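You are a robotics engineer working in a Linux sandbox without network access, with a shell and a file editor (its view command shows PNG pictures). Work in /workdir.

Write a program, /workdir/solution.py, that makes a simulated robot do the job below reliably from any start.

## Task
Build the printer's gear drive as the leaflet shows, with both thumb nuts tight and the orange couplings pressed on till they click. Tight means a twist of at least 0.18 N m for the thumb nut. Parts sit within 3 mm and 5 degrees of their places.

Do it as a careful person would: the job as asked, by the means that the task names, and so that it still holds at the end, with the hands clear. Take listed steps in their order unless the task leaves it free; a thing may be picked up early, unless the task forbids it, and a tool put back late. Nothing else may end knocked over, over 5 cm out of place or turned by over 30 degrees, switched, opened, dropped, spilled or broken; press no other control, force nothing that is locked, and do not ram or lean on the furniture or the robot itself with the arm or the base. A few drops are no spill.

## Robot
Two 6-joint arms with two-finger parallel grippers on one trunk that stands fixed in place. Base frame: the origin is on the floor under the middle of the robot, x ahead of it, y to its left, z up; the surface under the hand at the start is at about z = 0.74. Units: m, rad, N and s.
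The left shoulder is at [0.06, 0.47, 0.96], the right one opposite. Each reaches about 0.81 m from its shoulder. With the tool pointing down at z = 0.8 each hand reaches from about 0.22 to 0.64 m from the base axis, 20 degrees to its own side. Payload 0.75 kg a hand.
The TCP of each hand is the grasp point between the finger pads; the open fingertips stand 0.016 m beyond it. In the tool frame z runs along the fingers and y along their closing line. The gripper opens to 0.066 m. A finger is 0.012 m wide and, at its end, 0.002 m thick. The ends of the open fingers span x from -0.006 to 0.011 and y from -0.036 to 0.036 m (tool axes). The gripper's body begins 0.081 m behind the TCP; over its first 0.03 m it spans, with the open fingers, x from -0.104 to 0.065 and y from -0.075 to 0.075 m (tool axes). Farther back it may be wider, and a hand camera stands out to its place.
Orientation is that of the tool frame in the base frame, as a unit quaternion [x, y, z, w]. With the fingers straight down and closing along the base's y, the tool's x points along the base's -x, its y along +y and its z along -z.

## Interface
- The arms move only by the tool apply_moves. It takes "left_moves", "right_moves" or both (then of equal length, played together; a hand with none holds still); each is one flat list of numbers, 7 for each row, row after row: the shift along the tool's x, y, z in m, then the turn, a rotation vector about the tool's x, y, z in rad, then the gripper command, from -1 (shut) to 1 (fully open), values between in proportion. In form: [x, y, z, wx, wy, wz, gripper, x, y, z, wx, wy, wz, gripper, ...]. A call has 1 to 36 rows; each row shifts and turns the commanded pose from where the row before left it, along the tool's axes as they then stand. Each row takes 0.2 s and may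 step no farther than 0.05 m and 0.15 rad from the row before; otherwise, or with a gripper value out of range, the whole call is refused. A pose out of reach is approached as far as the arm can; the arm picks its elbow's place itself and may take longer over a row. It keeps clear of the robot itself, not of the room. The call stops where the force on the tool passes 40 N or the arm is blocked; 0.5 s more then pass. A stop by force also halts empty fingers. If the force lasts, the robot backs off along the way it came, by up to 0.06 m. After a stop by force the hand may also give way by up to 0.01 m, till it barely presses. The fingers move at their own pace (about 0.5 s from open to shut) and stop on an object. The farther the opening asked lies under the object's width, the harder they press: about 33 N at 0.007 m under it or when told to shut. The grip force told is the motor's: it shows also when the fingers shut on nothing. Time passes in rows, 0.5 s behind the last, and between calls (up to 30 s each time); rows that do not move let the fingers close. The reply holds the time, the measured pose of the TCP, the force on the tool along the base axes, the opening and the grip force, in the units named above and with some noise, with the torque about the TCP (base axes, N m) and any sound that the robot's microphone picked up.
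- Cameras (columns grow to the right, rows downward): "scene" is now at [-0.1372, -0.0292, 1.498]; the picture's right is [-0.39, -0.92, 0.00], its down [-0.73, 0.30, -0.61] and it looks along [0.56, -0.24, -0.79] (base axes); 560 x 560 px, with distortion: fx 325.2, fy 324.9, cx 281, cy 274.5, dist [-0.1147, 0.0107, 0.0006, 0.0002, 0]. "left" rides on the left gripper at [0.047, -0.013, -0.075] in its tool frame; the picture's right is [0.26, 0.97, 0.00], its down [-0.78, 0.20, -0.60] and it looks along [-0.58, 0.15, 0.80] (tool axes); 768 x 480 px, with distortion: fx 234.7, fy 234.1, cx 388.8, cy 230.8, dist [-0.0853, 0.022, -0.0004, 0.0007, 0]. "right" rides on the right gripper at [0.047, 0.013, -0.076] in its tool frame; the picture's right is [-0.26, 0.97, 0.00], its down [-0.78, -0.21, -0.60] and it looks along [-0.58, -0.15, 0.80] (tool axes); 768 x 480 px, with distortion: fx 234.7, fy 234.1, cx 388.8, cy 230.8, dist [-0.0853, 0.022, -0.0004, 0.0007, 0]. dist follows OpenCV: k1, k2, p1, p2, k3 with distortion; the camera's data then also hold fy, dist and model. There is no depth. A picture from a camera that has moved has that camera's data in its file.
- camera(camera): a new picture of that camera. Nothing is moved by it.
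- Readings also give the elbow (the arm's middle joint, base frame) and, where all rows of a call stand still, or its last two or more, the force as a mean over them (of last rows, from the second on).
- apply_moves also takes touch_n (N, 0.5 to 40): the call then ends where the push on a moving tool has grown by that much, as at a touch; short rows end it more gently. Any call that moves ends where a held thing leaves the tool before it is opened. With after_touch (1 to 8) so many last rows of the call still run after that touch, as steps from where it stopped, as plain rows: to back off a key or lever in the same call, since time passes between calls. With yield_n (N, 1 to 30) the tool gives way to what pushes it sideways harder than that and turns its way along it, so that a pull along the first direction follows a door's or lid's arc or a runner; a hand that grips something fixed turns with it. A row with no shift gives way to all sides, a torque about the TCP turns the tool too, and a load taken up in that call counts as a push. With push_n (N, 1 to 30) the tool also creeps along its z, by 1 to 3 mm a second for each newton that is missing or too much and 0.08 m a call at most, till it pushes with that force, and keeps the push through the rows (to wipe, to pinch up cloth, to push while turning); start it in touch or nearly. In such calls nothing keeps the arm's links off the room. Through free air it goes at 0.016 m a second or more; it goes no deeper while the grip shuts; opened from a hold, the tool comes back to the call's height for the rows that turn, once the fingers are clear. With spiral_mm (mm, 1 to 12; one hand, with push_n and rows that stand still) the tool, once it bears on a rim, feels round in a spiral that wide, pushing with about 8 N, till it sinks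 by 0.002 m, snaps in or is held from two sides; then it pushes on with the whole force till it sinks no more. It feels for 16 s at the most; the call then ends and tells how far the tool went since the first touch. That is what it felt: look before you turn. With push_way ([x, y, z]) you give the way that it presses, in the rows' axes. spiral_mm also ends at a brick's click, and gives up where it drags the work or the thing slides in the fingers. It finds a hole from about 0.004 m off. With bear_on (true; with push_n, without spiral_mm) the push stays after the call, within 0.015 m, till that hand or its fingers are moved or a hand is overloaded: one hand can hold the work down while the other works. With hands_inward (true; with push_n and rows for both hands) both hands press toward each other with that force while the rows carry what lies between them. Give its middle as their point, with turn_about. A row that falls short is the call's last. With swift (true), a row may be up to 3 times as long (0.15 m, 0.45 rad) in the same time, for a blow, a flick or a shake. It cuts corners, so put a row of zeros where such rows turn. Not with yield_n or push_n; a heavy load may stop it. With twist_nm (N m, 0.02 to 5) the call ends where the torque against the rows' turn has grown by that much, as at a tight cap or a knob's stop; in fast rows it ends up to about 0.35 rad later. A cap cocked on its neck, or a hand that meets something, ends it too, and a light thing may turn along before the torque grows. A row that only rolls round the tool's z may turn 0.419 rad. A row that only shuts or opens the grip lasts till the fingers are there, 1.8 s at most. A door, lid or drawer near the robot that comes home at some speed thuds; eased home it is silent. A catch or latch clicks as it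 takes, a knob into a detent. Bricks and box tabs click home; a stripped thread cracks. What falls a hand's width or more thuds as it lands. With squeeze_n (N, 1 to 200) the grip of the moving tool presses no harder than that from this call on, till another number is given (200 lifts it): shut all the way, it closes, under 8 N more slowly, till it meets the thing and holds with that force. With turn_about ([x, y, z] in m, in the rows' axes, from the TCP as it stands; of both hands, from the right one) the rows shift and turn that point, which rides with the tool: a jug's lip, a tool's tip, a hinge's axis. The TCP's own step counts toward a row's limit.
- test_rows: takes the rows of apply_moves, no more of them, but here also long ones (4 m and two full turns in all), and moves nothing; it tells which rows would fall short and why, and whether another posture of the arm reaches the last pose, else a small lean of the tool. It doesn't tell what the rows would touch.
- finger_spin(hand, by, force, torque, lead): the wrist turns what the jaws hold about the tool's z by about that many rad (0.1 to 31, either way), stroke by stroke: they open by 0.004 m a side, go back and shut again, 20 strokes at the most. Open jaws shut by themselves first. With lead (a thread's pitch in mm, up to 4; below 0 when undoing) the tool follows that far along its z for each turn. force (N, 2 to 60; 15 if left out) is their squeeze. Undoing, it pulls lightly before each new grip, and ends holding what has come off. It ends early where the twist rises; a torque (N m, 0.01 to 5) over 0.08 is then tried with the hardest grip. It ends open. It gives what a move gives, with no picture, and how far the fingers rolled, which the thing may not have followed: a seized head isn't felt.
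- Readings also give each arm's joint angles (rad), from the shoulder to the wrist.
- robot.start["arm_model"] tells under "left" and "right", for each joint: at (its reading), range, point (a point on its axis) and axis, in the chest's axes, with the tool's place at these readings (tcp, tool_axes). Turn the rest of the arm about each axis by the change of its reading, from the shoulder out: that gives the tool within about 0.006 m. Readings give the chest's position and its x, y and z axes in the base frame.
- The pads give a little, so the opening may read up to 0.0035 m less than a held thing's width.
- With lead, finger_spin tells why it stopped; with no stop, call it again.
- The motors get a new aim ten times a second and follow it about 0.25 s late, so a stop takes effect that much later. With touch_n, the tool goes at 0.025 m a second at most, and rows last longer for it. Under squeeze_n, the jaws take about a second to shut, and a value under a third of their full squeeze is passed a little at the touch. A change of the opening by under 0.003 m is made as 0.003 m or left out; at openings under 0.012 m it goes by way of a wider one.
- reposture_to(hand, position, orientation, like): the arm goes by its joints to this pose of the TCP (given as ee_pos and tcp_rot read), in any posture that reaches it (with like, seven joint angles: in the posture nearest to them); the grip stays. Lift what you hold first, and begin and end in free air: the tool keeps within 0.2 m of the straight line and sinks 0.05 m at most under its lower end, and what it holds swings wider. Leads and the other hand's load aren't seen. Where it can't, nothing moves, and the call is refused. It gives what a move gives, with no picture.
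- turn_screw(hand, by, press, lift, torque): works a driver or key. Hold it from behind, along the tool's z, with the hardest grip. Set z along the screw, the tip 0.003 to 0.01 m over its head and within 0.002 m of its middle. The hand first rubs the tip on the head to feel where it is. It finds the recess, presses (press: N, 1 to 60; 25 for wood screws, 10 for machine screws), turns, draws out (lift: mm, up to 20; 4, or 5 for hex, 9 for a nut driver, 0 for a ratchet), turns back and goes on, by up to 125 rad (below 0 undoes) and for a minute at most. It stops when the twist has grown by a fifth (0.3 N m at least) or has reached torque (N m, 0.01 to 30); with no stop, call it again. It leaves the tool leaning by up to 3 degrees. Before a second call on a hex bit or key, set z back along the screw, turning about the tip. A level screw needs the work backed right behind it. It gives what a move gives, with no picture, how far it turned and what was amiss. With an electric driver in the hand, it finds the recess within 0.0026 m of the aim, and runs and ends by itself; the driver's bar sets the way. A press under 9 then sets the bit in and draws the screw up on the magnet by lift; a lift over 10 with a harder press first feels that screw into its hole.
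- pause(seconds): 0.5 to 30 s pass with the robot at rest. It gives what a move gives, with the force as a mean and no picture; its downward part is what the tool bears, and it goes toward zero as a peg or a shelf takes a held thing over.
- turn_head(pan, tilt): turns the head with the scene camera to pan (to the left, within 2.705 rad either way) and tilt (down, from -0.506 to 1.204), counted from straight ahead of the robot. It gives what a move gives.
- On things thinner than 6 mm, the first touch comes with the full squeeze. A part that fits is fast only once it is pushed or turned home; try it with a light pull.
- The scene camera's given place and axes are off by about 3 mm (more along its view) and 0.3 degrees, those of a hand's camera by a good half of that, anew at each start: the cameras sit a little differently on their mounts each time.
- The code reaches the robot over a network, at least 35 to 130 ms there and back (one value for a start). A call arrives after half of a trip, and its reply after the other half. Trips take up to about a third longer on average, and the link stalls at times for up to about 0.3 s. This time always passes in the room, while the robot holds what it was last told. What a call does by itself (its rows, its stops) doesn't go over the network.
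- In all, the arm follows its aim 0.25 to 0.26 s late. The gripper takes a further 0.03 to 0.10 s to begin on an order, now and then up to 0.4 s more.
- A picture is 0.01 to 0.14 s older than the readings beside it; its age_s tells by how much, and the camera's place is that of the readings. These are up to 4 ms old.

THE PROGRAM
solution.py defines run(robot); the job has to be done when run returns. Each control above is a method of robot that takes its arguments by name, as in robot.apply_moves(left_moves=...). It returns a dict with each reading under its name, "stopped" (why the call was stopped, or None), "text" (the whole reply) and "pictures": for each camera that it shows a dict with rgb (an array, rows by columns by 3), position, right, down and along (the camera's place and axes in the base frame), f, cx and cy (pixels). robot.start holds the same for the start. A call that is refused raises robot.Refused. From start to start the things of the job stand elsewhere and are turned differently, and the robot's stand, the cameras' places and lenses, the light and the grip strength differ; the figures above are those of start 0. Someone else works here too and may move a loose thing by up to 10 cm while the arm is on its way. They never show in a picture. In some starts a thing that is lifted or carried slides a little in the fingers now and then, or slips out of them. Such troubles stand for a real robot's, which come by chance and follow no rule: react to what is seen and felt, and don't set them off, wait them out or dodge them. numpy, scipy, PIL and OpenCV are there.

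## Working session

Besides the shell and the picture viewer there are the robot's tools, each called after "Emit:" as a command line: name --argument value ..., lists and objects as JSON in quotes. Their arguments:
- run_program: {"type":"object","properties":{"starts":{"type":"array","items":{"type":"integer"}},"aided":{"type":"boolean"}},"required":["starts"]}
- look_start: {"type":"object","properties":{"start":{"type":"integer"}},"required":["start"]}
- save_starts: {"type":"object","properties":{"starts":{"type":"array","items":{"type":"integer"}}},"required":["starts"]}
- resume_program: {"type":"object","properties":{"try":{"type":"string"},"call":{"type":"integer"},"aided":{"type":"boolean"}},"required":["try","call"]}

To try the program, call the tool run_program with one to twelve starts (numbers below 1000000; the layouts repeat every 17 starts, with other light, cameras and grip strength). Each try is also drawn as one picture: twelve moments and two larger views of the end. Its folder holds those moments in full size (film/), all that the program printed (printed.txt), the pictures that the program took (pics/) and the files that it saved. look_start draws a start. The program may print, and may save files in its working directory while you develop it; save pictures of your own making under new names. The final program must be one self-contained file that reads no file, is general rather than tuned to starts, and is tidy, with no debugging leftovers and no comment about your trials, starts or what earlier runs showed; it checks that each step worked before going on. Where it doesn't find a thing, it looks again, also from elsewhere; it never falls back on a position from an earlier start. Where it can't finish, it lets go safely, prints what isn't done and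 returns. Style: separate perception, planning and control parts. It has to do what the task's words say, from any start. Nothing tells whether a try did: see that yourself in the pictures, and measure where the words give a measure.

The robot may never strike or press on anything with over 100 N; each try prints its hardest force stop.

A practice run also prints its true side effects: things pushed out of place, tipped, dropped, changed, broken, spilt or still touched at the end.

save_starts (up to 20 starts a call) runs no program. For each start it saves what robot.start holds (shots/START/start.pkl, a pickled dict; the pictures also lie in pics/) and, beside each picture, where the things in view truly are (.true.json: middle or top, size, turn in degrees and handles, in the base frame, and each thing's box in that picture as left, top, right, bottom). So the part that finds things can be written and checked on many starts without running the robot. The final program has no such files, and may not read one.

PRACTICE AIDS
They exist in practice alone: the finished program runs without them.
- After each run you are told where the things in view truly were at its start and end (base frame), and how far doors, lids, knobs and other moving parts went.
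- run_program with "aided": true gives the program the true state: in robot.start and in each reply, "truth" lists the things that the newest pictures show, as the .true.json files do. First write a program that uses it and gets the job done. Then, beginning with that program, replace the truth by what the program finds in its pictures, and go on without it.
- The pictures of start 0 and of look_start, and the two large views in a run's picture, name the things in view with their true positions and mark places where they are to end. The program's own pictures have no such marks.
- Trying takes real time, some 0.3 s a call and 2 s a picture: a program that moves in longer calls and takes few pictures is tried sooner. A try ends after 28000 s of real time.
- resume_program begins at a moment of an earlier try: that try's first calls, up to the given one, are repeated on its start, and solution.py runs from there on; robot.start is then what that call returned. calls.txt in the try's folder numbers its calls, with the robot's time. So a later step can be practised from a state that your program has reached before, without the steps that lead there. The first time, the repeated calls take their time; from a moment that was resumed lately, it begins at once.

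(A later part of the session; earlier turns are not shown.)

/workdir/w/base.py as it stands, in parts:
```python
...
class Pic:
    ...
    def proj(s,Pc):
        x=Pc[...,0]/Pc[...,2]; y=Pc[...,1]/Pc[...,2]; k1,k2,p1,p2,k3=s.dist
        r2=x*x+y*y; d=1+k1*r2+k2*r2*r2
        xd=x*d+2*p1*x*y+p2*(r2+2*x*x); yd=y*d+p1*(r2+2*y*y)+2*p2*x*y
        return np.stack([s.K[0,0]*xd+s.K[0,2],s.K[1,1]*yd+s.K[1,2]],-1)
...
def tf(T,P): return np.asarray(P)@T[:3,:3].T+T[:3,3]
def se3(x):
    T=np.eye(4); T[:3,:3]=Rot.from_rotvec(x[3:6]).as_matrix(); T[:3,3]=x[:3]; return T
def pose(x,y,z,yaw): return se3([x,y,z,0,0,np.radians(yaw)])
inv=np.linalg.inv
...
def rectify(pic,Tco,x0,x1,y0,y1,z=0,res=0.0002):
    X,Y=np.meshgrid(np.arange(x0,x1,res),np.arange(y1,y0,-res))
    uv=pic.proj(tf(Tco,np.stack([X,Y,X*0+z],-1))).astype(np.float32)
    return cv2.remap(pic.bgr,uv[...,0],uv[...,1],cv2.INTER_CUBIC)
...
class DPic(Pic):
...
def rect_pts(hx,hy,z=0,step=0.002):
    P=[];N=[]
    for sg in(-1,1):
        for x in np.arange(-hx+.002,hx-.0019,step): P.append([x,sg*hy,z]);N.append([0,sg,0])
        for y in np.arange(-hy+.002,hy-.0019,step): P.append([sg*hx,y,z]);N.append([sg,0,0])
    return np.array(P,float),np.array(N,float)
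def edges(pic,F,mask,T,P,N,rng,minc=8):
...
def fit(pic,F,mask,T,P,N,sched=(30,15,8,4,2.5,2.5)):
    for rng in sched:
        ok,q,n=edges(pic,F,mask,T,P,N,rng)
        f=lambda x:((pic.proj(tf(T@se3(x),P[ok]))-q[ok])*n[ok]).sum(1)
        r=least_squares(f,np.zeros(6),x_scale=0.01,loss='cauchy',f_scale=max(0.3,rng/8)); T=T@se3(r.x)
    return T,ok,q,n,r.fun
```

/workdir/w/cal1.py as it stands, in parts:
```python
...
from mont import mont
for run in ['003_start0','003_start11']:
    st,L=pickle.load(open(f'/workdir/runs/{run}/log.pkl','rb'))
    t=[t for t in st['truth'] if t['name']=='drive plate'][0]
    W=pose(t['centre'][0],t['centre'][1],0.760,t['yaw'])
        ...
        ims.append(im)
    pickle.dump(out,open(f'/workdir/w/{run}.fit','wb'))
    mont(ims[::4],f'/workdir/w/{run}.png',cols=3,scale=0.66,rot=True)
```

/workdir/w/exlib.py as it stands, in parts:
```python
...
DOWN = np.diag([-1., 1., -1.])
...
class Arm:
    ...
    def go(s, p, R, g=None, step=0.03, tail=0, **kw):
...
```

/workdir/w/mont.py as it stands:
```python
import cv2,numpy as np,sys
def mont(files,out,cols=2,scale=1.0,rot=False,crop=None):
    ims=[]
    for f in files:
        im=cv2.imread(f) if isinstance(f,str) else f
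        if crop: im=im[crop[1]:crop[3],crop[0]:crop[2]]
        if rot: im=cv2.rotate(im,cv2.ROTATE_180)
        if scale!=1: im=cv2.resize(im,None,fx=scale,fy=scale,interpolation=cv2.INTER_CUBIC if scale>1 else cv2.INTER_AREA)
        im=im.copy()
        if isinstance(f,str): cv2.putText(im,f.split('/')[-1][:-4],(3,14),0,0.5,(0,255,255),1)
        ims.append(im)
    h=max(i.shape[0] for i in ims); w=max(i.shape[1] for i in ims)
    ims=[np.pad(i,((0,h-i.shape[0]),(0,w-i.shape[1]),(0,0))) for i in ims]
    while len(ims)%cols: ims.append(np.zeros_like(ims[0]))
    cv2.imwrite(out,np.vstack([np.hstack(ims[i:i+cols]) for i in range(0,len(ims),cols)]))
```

View /workdir/w/003_start11.png

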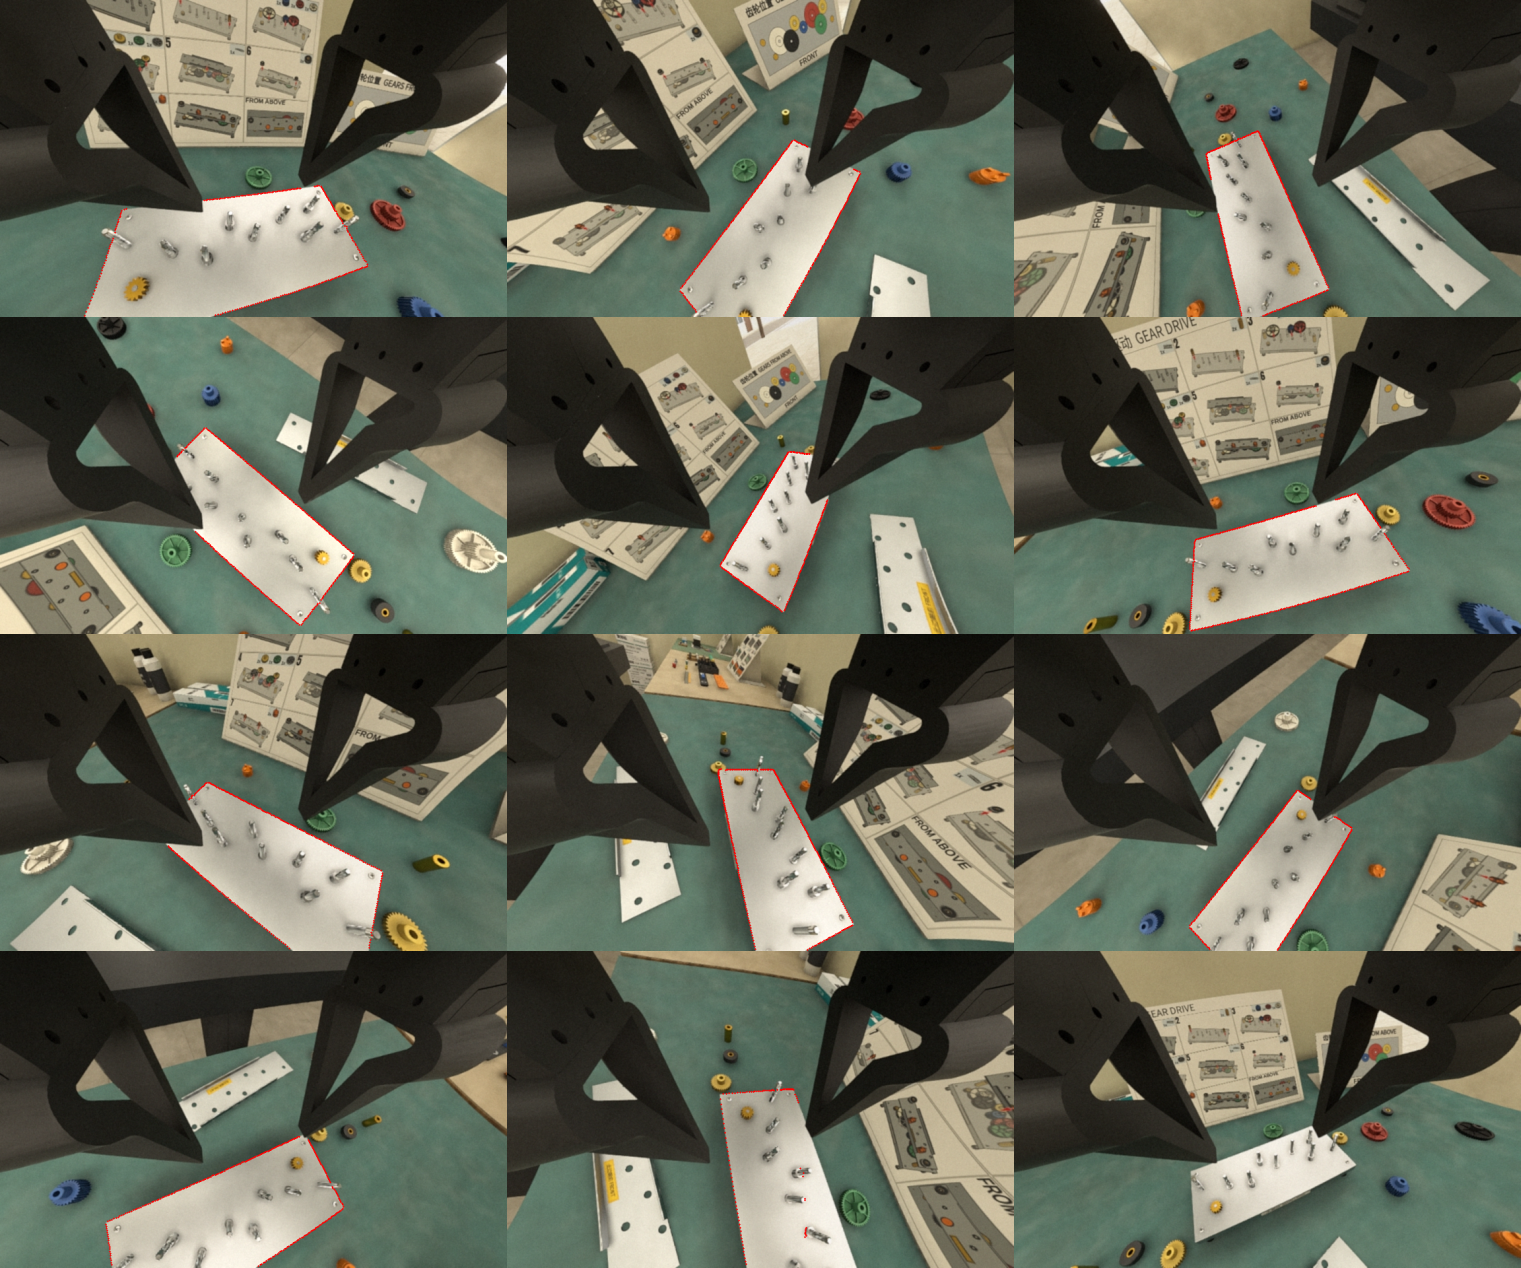

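```bash
cd /workdir; cat >> w/base.py <<'E'
J6=[0,1,3,4,5,6]
def fk(model,q):
    "axes, points (base frame) and tool pose"
    T=np.eye(4); T[2,3]=0.96; A=[];B=[]
    for j in J6:
        a=np.array(model['axis'][j]); a/=np.linalg.norm(a); p=np.array(model['point'][j])
        A.append(T[:3,:3]@a); B.append(tf(T,p))
        S=np.eye(4); S[:3,:3]=Rot.from_rotvec(a*(q[j]-model['at'][j])).as_matrix(); S[:3,3]=p-S[:3,:3]@p
        T=T@S
    M=np.eye(4); M[:3,:3]=np.array(model['tool_axes']).T; M[:3,3]=model['tcp']
    return np.array(A),np.array(B),T@M
def bend(A,B,d):
    T=np.eye(4)
    for a,p,x in zip(A,B,d):
        S=np.eye(4); S[:3,:3]=Rot.from_rotvec(a*x).as_matrix(); S[:3,3]=p-S[:3,:3]@p; T=T@S
    return T
def log6(T): return np.r_[T[:3,3],Rot.from_matrix(T[:3,:3]).as_rotvec()]
E
cat > w/cal2.py <<'E'
import sys; sys.path.insert(0,'/workdir/w')
from base import *
np.set_printoptions(precision=2,suppress=True,linewidth=200)
import PIL.Image, PIL.ImageDraw
for run in ['003_start0','003_start11']:
    st,L=pickle.load(open(f'/workdir/runs/{run}/log.pkl','rb')); fits=pickle.load(open(f'/workdir/w/{run}.fit','rb'))
    t=[t for t in st['truth'] if t['name']=='drive plate'][0]
    W=pose(t['centre'][0],t['centre'][1],0.760,t['yaw']); m=st['arm_model']['right']
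    C=[l for l in L if l['tag']=='cal']; D=[]; qp=np.array(st['right_joint angles'])
    for l,f in zip(C,fits):
        q=np.array(l['read']['right_joint angles']); dq=(q-qp)[J6]; qp=q
        if f[1].sum()<150 or np.median(abs(f[4]))>0.2: continue
        A,B,T=fk(m,q); p=DPic(l['pic'])
        # gravity lever of lumped masses
        pts=[(B[1]+B[2])/2,(B[2]+B[4])/2,B[4]+T[:3,2]*0.11+T[:3,0]*0.008]; ms=[0.8,0.7,0.9]; first=[1,2,5]
        tau=np.array([sum(mm*np.cross(pp-B[j],[0,0,-9.81])@A[j] for pp,mm,fi in zip(pts,ms,first) if j<=fi) for j in range(6)])
        D.append((A,B,p.T,f[0],q[J6],dq,tau))
    def res(x,mode):
        out=[]
        for A,B,Tc,T,q,dq,tau in D:
            d=x[:6]+(x[16:22]*tau if mode>0 else 0)+(x[22:28]*np.sign(dq) if mode>1 else 0)+(x[28:34]*np.tanh(tau/0.03) if mode>2 else 0)
            e=log6(inv(bend(A,B,d)@Tc@se3(x[6:12]))@W@se3([x[12],x[13],x[14],0,0,x[15]])@inv(T))
            out.append(e*[1e3,1e3,1e3,200,200,200])
        return np.r_[np.ravel(out),x[:6]*5,x[6:9]*100,x[9:12]*100,x[12:14]*1000,x[14]*10,x[15]*100,x[16:]*5]
    for mode in range(4):
        r=least_squares(res,np.zeros(34),args=(mode,),loss='soft_l1'); x=r.x
        e=r.fun[:6*len(D)].reshape(-1,6)
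        print(run,mode,'rms',e.std(0)*[1,1,1,57.3/200,57.3/200,57.3/200],'\n  off',np.degrees(x[:6]),'mount',x[6:9]*1e3,np.degrees(x[9:12]),'plate',x[12:15]*1e3,'\n  flex',np.degrees(x[16:22]),'dir',np.degrees(x[22:28]),'gsign',np.degrees(x[28:34]))
    rows=[]
    for A,B,Tc,T,q,dq,tau in D:
        Tw=W@se3([x[12],x[13],x[14],0,0,x[15]])@inv(T)
        d=least_squares(lambda d:log6(inv(bend(A,B,d)@Tc@se3(x[6:12]))@Tw),np.zeros(6)).x
        rows.append(np.r_[np.degrees(d),tau,dq,q])
    rows=np.array(rows)
    im=np.full((600,1500,3),255,np.uint8)
    for j in range(6):
        for k,(c0) in enumerate([6,12]):
            xs=rows[:,c0+j]; ys=rows[:,j]-rows[:,j].mean()
            cv2.rectangle(im,(j*250,k*300),(j*250+249,k*300+299),(0,0,0))
            for a,b in zip(xs,ys): cv2.circle(im,(int(j*250+125+a/(abs(xs).max()+1e-6)*115),int(k*300+150-b*100)),2,(200,0,0),-1)
            cv2.putText(im,f'j{j} vs {["tau","dq"][k]} {abs(xs).max():.2f} +-1.5deg',(j*250+3,k*300+14),0,0.45,(0,0,0))
    cv2.imwrite(f'/workdir/w/{run}.png',im)
cv2.imwrite('/workdir/w/a.png',np.vstack([cv2.imread(f'/workdir/w/{run}.png') for run in ['003_start0','003_start11']]))
E
time python3 w/cal2.py
```

```text
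003_start0 0 rms [0.96 0.68 0.46 0.17 0.24 0.12] 
  off [-1.17 -0.3   0.47  3.01  0.08  1.08] mount [1.54 0.51 1.13] [-0.12  0.07  0.05] plate [ 0.23 -1.75 14.59] 
  flex [0. 0. 0. 0. 0. 0.] dir [0. 0. 0. 0. 0. 0.] gsign [0. 0. 0. 0. 0. 0.]
003_start0 1 rms [0.97 0.66 0.47 0.15 0.23 0.12] 
  off [-1.15 -0.5   0.68  3.01  0.1   1.09] mount [1.54 0.76 0.83] [-0.15  0.08  0.05] plate [ 0.24 -2.18 15.47] 
  flex [ 0.    0.01 -0.04 -0.02 -0.34 -0.77] dir [0. 0. 0. 0. 0. 0.] gsign [0. 0. 0. 0. 0. 0.]
003_start0 2 rms [0.96 0.64 0.49 0.14 0.22 0.12] 
  off [-1.15 -0.69  0.8   3.01  0.17  1.06] mount [1.56 1.02 0.48] [-0.18  0.09  0.06] plate [ 0.25 -2.25 16.25] 
  flex [ 0.    0.04 -0.08 -0.23 -0.37 -0.44] dir [-0.01 -0.05 -0.03 -0.05 -0.03 -0.04] gsign [0. 0. 0. 0. 0. 0.]
003_start0 3 rms [0.96 0.64 0.49 0.14 0.22 0.12] 
  off [-1.15 -0.35  0.4   3.01  0.17  1.06] mount [1.56 1.02 0.48] [-0.18  0.09  0.06] plate [ 0.25 -2.25 16.25] 
  flex [-0.    0.04 -0.08 -0.22 -0.32  0.06] dir [-0.01 -0.05 -0.03 -0.05 -0.03 -0.04] gsign [-0.   -0.35  0.4  -0.   -0.01 -0.02]
003_start11 0 rms [0.78 0.62 0.35 0.11 0.16 0.11] 
  off [-1.24  0.03 -0.25  3.54 -3.14 -0.82] mount [2.23 0.39 0.9 ] [ 0.   -0.06 -0.05] plate [-1.34 12.98 13.5 ] 
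  flex [0. 0. 0. 0. 0. 0.] dir [0. 0. 0. 0. 0. 0.] gsign [0. 0. 0. 0. 0. 0.]
003_start11 1 rms [0.76 0.62 0.35 0.12 0.15 0.12] 
  off [-1.23  0.07  0.18  3.53 -3.14 -0.82] mount [2.23 0.35 0.96] [ 0.01 -0.06 -0.05] plate [-1.34 12.84 13.48] 
  flex [ 0.   -0.01 -0.11  0.13 -0.08 -1.44] dir [0. 0. 0. 0. 0. 0.] gsign [0. 0. 0. 0. 0. 0.]
003_start11 2 rms [0.76 0.57 0.38 0.11 0.15 0.12] 
  off [-1.22  0.07  0.4   3.53 -3.12 -0.81] mount [2.22 0.59 0.68] [-0.02 -0.06 -0.05] plate [-1.34 12.62 14.1 ] 
  flex [-0.   -0.02 -0.16 -0.07 -0.19 -1.13] dir [-0.01 -0.01 -0.04 -0.06 -0.04 -0.  ] gsign [0. 0. 0. 0. 0. 0.]
003_start11 3 rms [0.76 0.57 0.38 0.11 0.15 0.12] 
  off [-1.21  0.03  0.21  3.53 -3.12 -0.81] mount [2.22 0.59 0.68] [-0.02 -0.06 -0.05] plate [-1.34 12.61 14.12] 
  flex [-0.   -0.01 -0.17 -0.14 -0.15 -0.05] dir [-0.01 -0.01 -0.04 -0.06 -0.04 -0.  ] gsign [ 0.    0.03  0.21  0.02 -0.01 -0.04]
real	0m24.380s
user	0m25.730s
sys	0m0.164s
```

View /workdir/w/a.png

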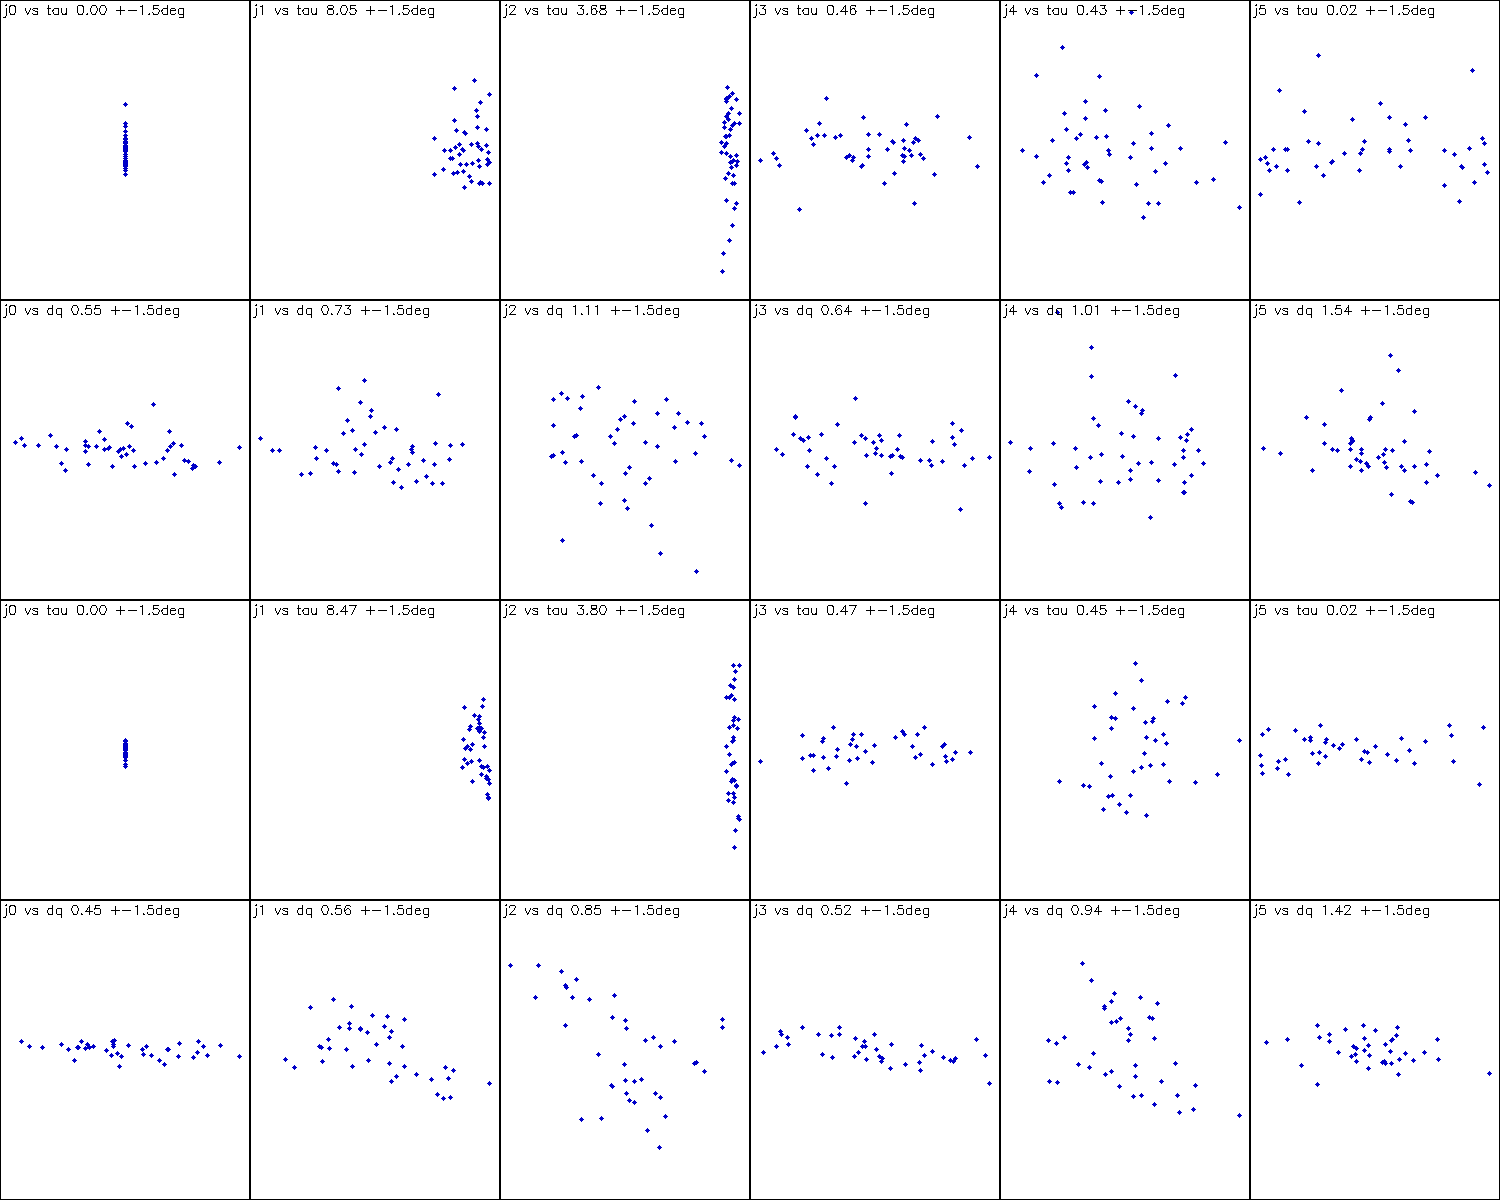

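```bash
cd /workdir; cat > w/geo1.py <<'E'
import sys; sys.path.insert(0,'/workdir/w')
from base import *
from mont import mont
np.set_printoptions(precision=2,suppress=True,linewidth=200)
st,L=pickle.load(open(f'/workdir/runs/003_start0/log.pkl','rb')); fits=pickle.load(open(f'/workdir/w/003_start0.fit','rb'))
C=[l for l in L if l['tag']=='cal']
mx=np.max([l['pic']['rgb'].max(2) for l in C],0); mask=cv2.dilate((cv2.medianBlur(mx,5)<100).astype(np.uint8),np.ones((7,7)))>0
d='/workdir/runs/002_start0/pics/'
E=inv(DPic(C[0]['pic']).T)@pose(.464,-.285,.774,-78)@inv(fits[0][0])
H=np.array([[-113.3,13.3],[-70.2,0],[-36.7,-11.7],[-11.7,18.7],[11.6,2.5],[48.3,16.3],[88.6,22],[70.6,-10],[114.7,-11.5]])*1e-3
a=np.arange(24)*np.pi/12; u=np.c_[np.cos(a),np.sin(a),0*a]
for name,T0 in [('025',None),('027',None),('029',None)]:
    p=Pic(d+name+'_right'); F=cv2.GaussianBlur(p.rgb[...,0].astype(np.float32),(0,0),0.7)
    P,N=rect_pts(.126,.028); keep=(abs(P[:,0])>0.086); P,N=P[keep],N[keep]
    T=inv(p.T@E)@pose(.325,-.264,.742,-87)
    P2=np.vstack([P]+[np.r_[h,0]+u*.004 for h in H]); N2=np.vstack([N]+[-u]*9)
    T,ok,q,n,res=fit(p,F,mask,T,P,N,sched=(20,15,8,4,2.5))
    T,ok,q,n,res=fit(p,F,mask,T,P2,N2,sched=(4,2.5))
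    T,ok,q,n,res=fit(p,F,mask,T,P,N,sched=(2.5,2.5))
    print(name,ok.sum(),np.median(abs(res)))
    out=[]
    for h in H:
        c=np.r_[h,.004]
        for it in range(3):
            ok,q,n=edges(p,F,mask,T,np.r_[c[:2],0]+u*c[2],-u,2.5)
            if ok.sum()<16: c=c*np.nan; break
            c=least_squares(lambda c:((p.proj(tf(T,np.r_[c[:2],0]+u*c[2]))-q)*n).sum(1)[ok],c,x_scale=1e-3,loss='cauchy',f_scale=.3).x
        out.append(c*1e3)
    print(np.array(out).T)
# pins seen side-on
rows=[]
for name in ['027','029','018']:
    p=Pic(d+name+'_right'); F=cv2.GaussianBlur(p.rgb[...,0].astype(np.float32),(0,0),0.7)
    P,N=rect_pts(.13,.055); T,ok,q,n,res=fit(p,F,mask,inv(p.T@E)@pose(.464,-.285,.774,-78),P,N,sched=(12,8,4,2.5)); print(name,ok.sum(),np.median(abs(res)))
    c=inv(T)[:3,3]; row=[]
    for h in H:
        h=np.r_[h[0],h[1]-0.005,0]; v=h-c; v[2]=0; v/=np.linalg.norm(v); r=np.cross(v,[0,0,1])
        M=np.eye(4); M[:3,0]=r; M[:3,1]=[0,0,1]; M[:3,2]=-v; M[:3,3]=h
        im=rectify(p,T@M,-.011,.011,-.008,.056,res=0.000125)
        for z in range(0,56,10): cv2.line(im,(0,int((56-z)*8)),(12,int((56-z)*8)),(0,0,255))
        row.append(im)
    rows.append(np.hstack(row))
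cv2.imwrite('/workdir/w/a.png',np.vstack(rows[:2]))
E
python3 w/geo1.py
```

```text
025 113 0.06863750564165819
[[-113.06  -70.26  -37.22  -12.13   10.73   47.51   87.7    69.16     nan]
 [  13.17   -0.23  -12.11   17.7     1.61   14.85   20.67  -11.17     nan]
 [   3.65    4.04    4.      3.89    4.      3.9     3.85    3.99     nan]]
027 109 0.057227943209696694
[[-112.92  -69.97  -36.87  -11.85   11.1      nan     nan   69.36     nan]
 [  13.13   -0.34  -12.29   17.72    1.54     nan     nan  -11.18     nan]
 [   3.59    4.08    4.04    3.91    3.98     nan     nan    3.85     nan]]
029 71 0.06464110786809596
[[-113.22  -70.79     nan     nan     nan     nan   87.27     nan     nan]
 [  13.23   -0.06     nan     nan     nan     nan   20.97     nan     nan]
 [   3.62    3.99     nan     nan     nan     nan    3.91     nan     nan]]
027 201 0.07564839581934057
029 201 0.06748563310009732
018 245 0.05552186612474332
```

View /workdir/w/a.png

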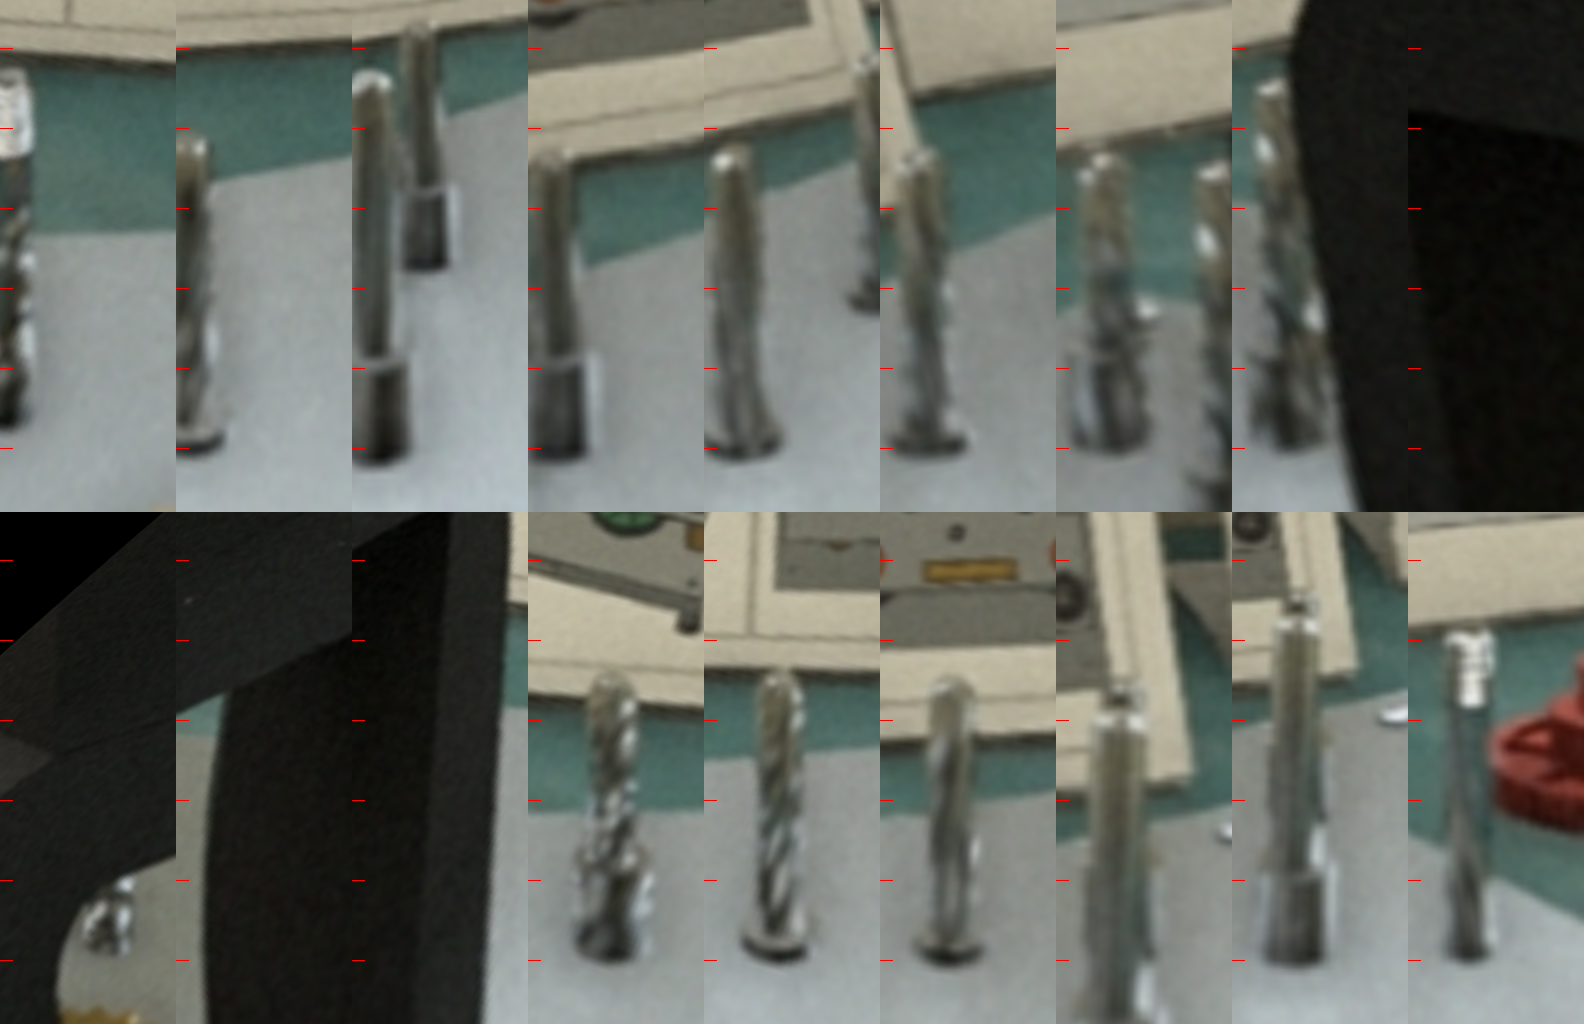

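```bash
cd /workdir; python3 - <<'E'
import sys; sys.path.insert(0,'/workdir/w')
from base import *
np.set_printoptions(precision=2,suppress=True,linewidth=200)
st,L=pickle.load(open(f'/workdir/runs/003_start0/log.pkl','rb')); m=st['arm_model']['right']
e=[];mo=[]
for l in L:
    A,B,T=fk(m,np.array(l['read']['right_joint angles'])); e.append(T[:3,3]-l['read']['right_ee_pos'])
    Tr=np.eye(4); Tr[:3,:3]=Rot.from_quat(l['read']['right_tcp_rot']).as_matrix(); Tr[:3,3]=l['read']['right_ee_pos']
    mo.append(log6(inv(Tr)@DPic(l['pic']).T))
print(np.mean(e,0)*1e3,np.std(e,0)*1e3); print(np.mean(mo,0)*1e3,np.std(mo,0)*1e3)
for s in ('left','right'):
    m=st['arm_model'][s]; A,B,T=fk(m,np.array([0,0,0,np.pi/2,0,0,0.])); print(A,B*1e3,T[:3]*1e3,sep='\n')
E
cat w/exlib.py > solution.py; cat >> solution.py <<'E'
import sys; sys.path.insert(0,'/workdir/w')
from base import fk,J6,log6,inv,least_squares
def run(robot):
    a = Arm(robot,'right'); m=robot.start['arm_model']['right']
    import builtins; f=open('out.txt','w'); globals()['print']=lambda *x: builtins.print(*x,file=f)
    def full(q): return np.insert(q,2,0)
    def ik(p,R):
        T=np.eye(4); T[:3,:3]=R; T[:3,3]=p
        return least_squares(lambda q:log6(inv(T)@fk(m,full(q))[2]),np.array(a.last['right_joint angles'])[J6],xtol=1e-12).x
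    rec=[]
    def path(qs,tag):
        rows=[]
        for q in qs:
            T=fk(m,full(q))[2]; R=Rot.from_matrix(T[:3,:3]).as_matrix()
            rows+=list(a.R.T@(T[:3,3]-a.p))+list(Rot.from_matrix(a.R.T@R).as_rotvec())+[1]
            a.p,a.R=T[:3,3],R
        a.last=robot.apply_moves(right_moves=[float(x) for x in rows])
        rec.append((tag,np.array(qs[-1]),{k:v for k,v in a.last.items() if k not in('pictures','truth')}))
    a.go([0.47,-0.25,0.88],DOWN); q0=ik(a.p,a.R); q=q0.copy()
    for sg,n in ((1,14),(-1,28),(1,28),(-1,14)):
        for i in range(n):
            q=q+sg*0.002; path([q],'sweep')
    for i in range(6): path([q]*(1+4*i),'rest')
    rng=np.random.default_rng(1)
    for amp,n in ((0.025,10),(0.02,20),(0.04,14)):
        for k in range(6):
            path([q0+rng.choice([-1,1],6)*0.03]*2,'off')
            path([q0+amp*(1-i/n)*(-1)**i for i in range(n+1)],f'dither{amp}_{n}')
    for k in range(30):
        path([q0+rng.uniform(-1,1,6)*0.03],'rand')
    pickle.dump((robot.start,rec),open('log.pkl','wb'))
E
```

```text
[-0.01  0.03 -0.08] [0.27 0.27 0.33]
[  47.04   12.35  -75.26 -448.25 -582.5  1759.62] [0.59 0.47 0.3  1.67 1.66 1.24]
[[ 0.  0. -1.]
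 [-0.  1.  0.]
 [-0.  1. -0.]
 [-1. -0.  0.]
 [-0.  1. -0.]
 [-1. -0.  0.]]
[[  60.    470.    911.9 ]
 [  60.    470.    960.  ]
 [ 119.5   469.99 1259.97]
 [ 319.55  470.06 1259.98]
 [ 419.52  470.02 1259.97]
 [ 524.24  470.03 1260.02]]
[[    0.7     -0.11  1000.04   619.25]
 [   -0.86  1000.02     0.08   470.03]
 [-1000.04    -0.88     0.63  1260.06]]
[[ 0.  0.  1.]
 [ 0.  1.  0.]
 [ 0.  1. -0.]
 [ 1. -0. -0.]
 [ 0.  1. -0.]
 [ 1.  0. -0.]]
[[  60.   -470.    912.  ]
 [  60.   -470.    960.  ]
 [ 119.62 -470.01 1260.05]
 [ 319.6  -470.   1260.02]
 [ 419.56 -470.04 1259.95]
 [ 524.28 -469.97 1259.95]]
[[   0.78    0.03 1000.02  619.29]
 [   0.76  999.96    0.   -470.02]
 [-999.97    0.78    0.75 1260.08]]
```

Emit:
run_program --starts '[0,11]'

```text
start 0: the program crashed; ended at 85 s after 93 calls; force stops 0; side effects: none; picture: runs/004_start0/film.png
truly, at the start (base frame, m): drive plate middle [0.464, -0.285, 0.778], turned -78.0 degrees; white double gear middle [0.297, 0.155, 0.753], turned -144.0 degrees; black drum gear middle [0.294, -0.563, 0.749], turned 156.0 degrees; yellow idler gear middle [0.449, 0.099, 0.749], turned 86.0 degrees; tall blue gear middle [0.392, -0.651, 0.753], turned 91.0 degrees; red double gear middle [0.586, -0.491, 0.753], turned 102.0 degrees; green fuser gear middle [0.501, -0.06, 0.749], turned -156.0 degrees; yellow idler gear middle [0.462, -0.459, 0.749], turned 85.0 degrees; gear cover middle [0.325, -0.264, 0.745], turned -87.0 degrees; brass spacer middle [0.49, 0.091, 0.755], turned 125.0 degrees; brass spacer middle [0.329, -0.068, 0.755], turned 129.0 degrees; thumb nut middle [0.339, 0.086, 0.747], turned -6.0 degrees; drive coupling middle [0.416, -0.111, 0.749], turned 46.0 degrees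; thumb nut middle [0.244, -0.285, 0.747], turned 0.0 degrees; drive coupling middle [0.268, -0.625, 0.749], turned -152.0 degrees; leaflet middle [0.735, -0.213, 0.873], turned -91.0 degrees
truly, at the end (base frame, m): drive plate middle [0.464, -0.285, 0.778], turned -78.0 degrees; white double gear middle [0.297, 0.155, 0.753], turned -144.0 degrees; black drum gear middle [0.294, -0.563, 0.749], turned 156.0 degrees; yellow idler gear middle [0.449, 0.099, 0.749], turned 86.0 degrees; tall blue gear middle [0.392, -0.651, 0.753], turned 91.0 degrees; red double gear middle [0.586, -0.491, 0.753], turned 102.0 degrees; green fuser gear middle [0.501, -0.06, 0.749], turned -156.0 degrees; yellow idler gear middle [0.462, -0.459, 0.749], turned 85.0 degrees; gear cover middle [0.325, -0.264, 0.745], turned -87.0 degrees; brass spacer middle [0.49, 0.091, 0.755], turned 125.0 degrees; brass spacer middle [0.329, -0.068, 0.755], turned 129.0 degrees; thumb nut middle [0.339, 0.086, 0.747], turned -6.0 degrees; drive coupling middle [0.416, -0.111, 0.749], turned 46.0 degrees; thumb nut middle [0.244, -0.285, 0.747], turned 0.0 degrees; drive coupling middle [0.268, -0.625, 0.749], turned -152.0 degrees; leaflet middle [0.735, -0.213, 0.873], turned -91.0 degrees
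Traceback (most recent call last):
  File "solution.py", line 62, in run
    path([q0+amp*(1-i/n)*(-1)**i for i in range(n+1)],f'dither{amp}_{n}')
    ~~~~^^^^^^^^^^^^^^^^^^^^^^^^^^^^^^^^^^^^^^^^^^^^^^^^^^^^^^^^^^^^^^^^^
  File "solution.py", line 51, in path
    a.last=robot.apply_moves(right_moves=[float(x) for x in rows])
           ~~~~~~~~~~~~~~~~~^^^^^^^^^^^^^^^^^^^^^^^^^^^^^^^^^^^^^^
Refused: row 2 steps farther than a row can; nothing moved

start 11: the program crashed; ended at 84 s after 93 calls; force stops 0; side effects: none; picture: runs/004_start11/film.png
truly, at the start (base frame, m): drive plate middle [0.5, -0.18, 0.778], turned -90.0 degrees; white double gear middle [0.32, 0.101, 0.753], turned -41.0 degrees; black drum gear middle [0.405, -0.616, 0.749], turned 59.0 degrees; yellow idler gear middle [0.452, -0.01, 0.749], turned 164.0 degrees; tall blue gear middle [0.394, -0.356, 0.753], turned 81.0 degrees; red double gear middle [0.499, -0.43, 0.753], turned -44.0 degrees; green fuser gear middle [0.604, -0.23, 0.749], turned -50.0 degrees; yellow idler gear middle [0.518, -0.348, 0.749], turned 77.0 degrees; gear cover middle [0.325, -0.112, 0.745], turned -77.0 degrees; brass spacer middle [0.477, 0.097, 0.755], turned -179.0 degrees; brass spacer middle [0.603, -0.363, 0.755], turned 20.0 degrees; thumb nut middle [0.474, 0.045, 0.747], turned -96.0 degrees; drive coupling middle [0.632, -0.075, 0.749], turned -59.0 degrees; thumb nut middle [0.528, -0.511, 0.747], turned 126.0 degrees; drive coupling middle [0.299, -0.41, 0.749], turned 85.0 degrees; leaflet middle [0.787, -0.159, 0.873], turned -94.0 degrees
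truly, at the end (base frame, m): drive plate middle [0.5, -0.18, 0.778], turned -90.0 degrees; white double gear middle [0.32, 0.101, 0.753], turned -41.0 degrees; black drum gear middle [0.405, -0.616, 0.749], turned 59.0 degrees; yellow idler gear middle [0.452, -0.01, 0.749], turned 164.0 degrees; tall blue gear middle [0.394, -0.356, 0.753], turned 81.0 degrees; red double gear middle [0.499, -0.43, 0.753], turned -44.0 degrees; green fuser gear middle [0.604, -0.23, 0.749], turned -50.0 degrees; yellow idler gear middle [0.518, -0.348, 0.749], turned 77.0 degrees; gear cover middle [0.325, -0.112, 0.745], turned -77.0 degrees; brass spacer middle [0.477, 0.097, 0.755], turned -179.0 degrees; brass spacer middle [0.603, -0.363, 0.755], turned 20.0 degrees; thumb nut middle [0.474, 0.045, 0.747], turned -96.0 degrees; drive coupling middle [0.632, -0.075, 0.749], turned -59.0 degrees; thumb nut middle [0.528, -0.511, 0.747], turned 126.0 degrees; drive coupling middle [0.299, -0.41, 0.749], turned 85.0 degrees; leaflet middle [0.787, -0.159, 0.873], turned -94.0 degrees
Traceback (most recent call last):
  File "solution.py", line 62, in run
    path([q0+amp*(1-i/n)*(-1)**i for i in range(n+1)],f'dither{amp}_{n}')
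    ~~~~^^^^^^^^^^^^^^^^^^^^^^^^^^^^^^^^^^^^^^^^^^^^^^^^^^^^^^^^^^^^^^^^^
  File "solution.py", line 51, in path
    a.last=robot.apply_moves(right_moves=[float(x) for x in rows])
           ~~~~~~~~~~~~~~~~~^^^^^^^^^^^^^^^^^^^^^^^^^^^^^^^^^^^^^^
Refused: row 2 steps farther than a row can; nothing moved
```

```bash
cd /workdir; sed -i 's/((0.025,10),(0.02,20),(0.04,14))/((0.025,10),(0.02,20),(0.012,8))/; s/rng.choice(\[-1,1\],6)\*0.03\]\*2/rng.choice([-1,1],6)*0.018]*2/; s/rng.uniform(-1,1,6)\*0.03\]/rng.uniform(-1,1,6)*0.02]/' solution.py
python3 - <<'E'
s=open('/workdir/solution.py').read()
s=s.replace("amp*(1-i/n)*(-1)**i for","amp*np.array([.6,1,-1,1,1,1])*(1-i/n)*(-1)**i for")
s=s.replace("        rec.append((tag","        pickle.dump((robot.start['arm_model'],rec),open('log.pkl','wb'))\n        rec.append((tag")
s=s.replace("    pickle.dump((robot.start,rec),open('log.pkl','wb'))\n","")
open('/workdir/solution.py','w').write(s)
E
```

```text
(no output)
```

Emit:
run_program --starts '[0,11]' --aided true

```text
start 0: the program ran to its end; ended at 185 s after 157 calls; force stops 0; side effects: none; picture: runs/005_start0/film.png
truly, at the start (base frame, m): drive plate middle [0.464, -0.285, 0.778], turned -78.0 degrees; white double gear middle [0.297, 0.155, 0.753], turned -144.0 degrees; black drum gear middle [0.294, -0.563, 0.749], turned 156.0 degrees; yellow idler gear middle [0.449, 0.099, 0.749], turned 86.0 degrees; tall blue gear middle [0.392, -0.651, 0.753], turned 91.0 degrees; red double gear middle [0.586, -0.491, 0.753], turned 102.0 degrees; green fuser gear middle [0.501, -0.06, 0.749], turned -156.0 degrees; yellow idler gear middle [0.462, -0.459, 0.749], turned 85.0 degrees; gear cover middle [0.325, -0.264, 0.745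], turned -87.0 degrees; brass spacer middle [0.49, 0.091, 0.755], turned 125.0 degrees; brass spacer middle [0.329, -0.068, 0.755], turned 129.0 degrees; thumb nut middle [0.339, 0.086, 0.747], turned -6.0 degrees; drive coupling middle [0.416, -0.111, 0.749], turned 46.0 degrees; thumb nut middle [0.244, -0.285, 0.747], turned 0.0 degrees; drive coupling middle [0.268, -0.625, 0.749], turned -152.0 degrees; leaflet middle [0.735, -0.213, 0.873], turned -91.0 degrees
truly, at the end (base frame, m): drive plate middle [0.464, -0.285, 0.778], turned -78.0 degrees; white double gear middle [0.297, 0.155, 0.753], turned -144.0 degrees; black drum gear middle [0.294, -0.563, 0.749], turned 156.0 degrees; yellow idler gear middle [0.449, 0.099, 0.749], turned 86.0 degrees; tall blue gear middle [0.392, -0.651, 0.753], turned 91.0 degrees; red double gear middle [0.586, -0.491, 0.753], turned 102.0 degrees; green fuser gear middle [0.501, -0.06, 0.749], turned -156.0 degrees; yellow idler gear middle [0.462, -0.459, 0.749], turned 85.0 degrees; gear cover middle [0.325, -0.264, 0.745], turned -87.0 degrees; brass spacer middle [0.49, 0.091, 0.755], turned 125.0 degrees; brass spacer middle [0.329, -0.068, 0.755], turned 129.0 degrees; thumb nut middle [0.339, 0.086, 0.747], turned -6.0 degrees; drive coupling middle [0.416, -0.111, 0.749], turned 46.0 degrees; thumb nut middle [0.244, -0.285, 0.747], turned 0.0 degrees; drive coupling middle [0.268, -0.625, 0.749], turned -152.0 degrees; leaflet middle [0.735, -0.213, 0.873], turned -91.0 degrees

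start 11: the program ran to its end; ended at 183 s after 157 calls; force stops 0; side effects: none; picture: runs/005_start11/film.png
truly, at the start (base frame, m): drive plate middle [0.5, -0.18, 0.778], turned -90.0 degrees; white double gear middle [0.32, 0.101, 0.753], turned -41.0 degrees; black drum gear middle [0.405, -0.616, 0.749], turned 59.0 degrees; yellow idler gear middle [0.452, -0.01, 0.749], turned 164.0 degrees; tall blue gear middle [0.394, -0.356, 0.753], turned 81.0 degrees; red double gear middle [0.499, -0.43, 0.753], turned -44.0 degrees; green fuser gear middle [0.604, -0.23, 0.749], turned -50.0 degrees; yellow idler gear middle [0.518, -0.348, 0.749], turned 77.0 degrees; gear cover middle [0.325, -0.112, 0.745], turned -77.0 degrees; brass spacer middle [0.477, 0.097, 0.755], turned -179.0 degrees; brass spacer middle [0.603, -0.363, 0.755], turned 20.0 degrees; thumb nut middle [0.474, 0.045, 0.747], turned -96.0 degrees; drive coupling middle [0.632, -0.075, 0.749], turned -59.0 degrees; thumb nut middle [0.528, -0.511, 0.747], turned 126.0 degrees; drive coupling middle [0.299, -0.41, 0.749], turned 85.0 degrees; leaflet middle [0.787, -0.159, 0.873], turned -94.0 degrees
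truly, at the end (base frame, m): drive plate middle [0.5, -0.18, 0.778], turned -90.0 degrees; white double gear middle [0.32, 0.101, 0.753], turned -41.0 degrees; black drum gear middle [0.405, -0.616, 0.749], turned 59.0 degrees; yellow idler gear middle [0.452, -0.01, 0.749], turned 164.0 degrees; tall blue gear middle [0.394, -0.356, 0.753], turned 81.0 degrees; red double gear middle [0.499, -0.43, 0.753], turned -44.0 degrees; green fuser gear middle [0.604, -0.23, 0.749], turned -50.0 degrees; yellow idler gear middle [0.518, -0.348, 0.749], turned 77.0 degrees; gear cover middle [0.325, -0.112, 0.745], turned -77.0 degrees; brass spacer middle [0.477, 0.097, 0.755], turned -179.0 degrees; brass spacer middle [0.603, -0.363, 0.755], turned 20.0 degrees; thumb nut middle [0.474, 0.045, 0.747], turned -96.0 degrees; drive coupling middle [0.632, -0.075, 0.749], turned -59.0 degrees; thumb nut middle [0.528, -0.511, 0.747], turned 126.0 degrees; drive coupling middle [0.299, -0.41, 0.749], turned 85.0 degrees; leaflet middle [0.787, -0.159, 0.873], turned -94.0 degrees
```

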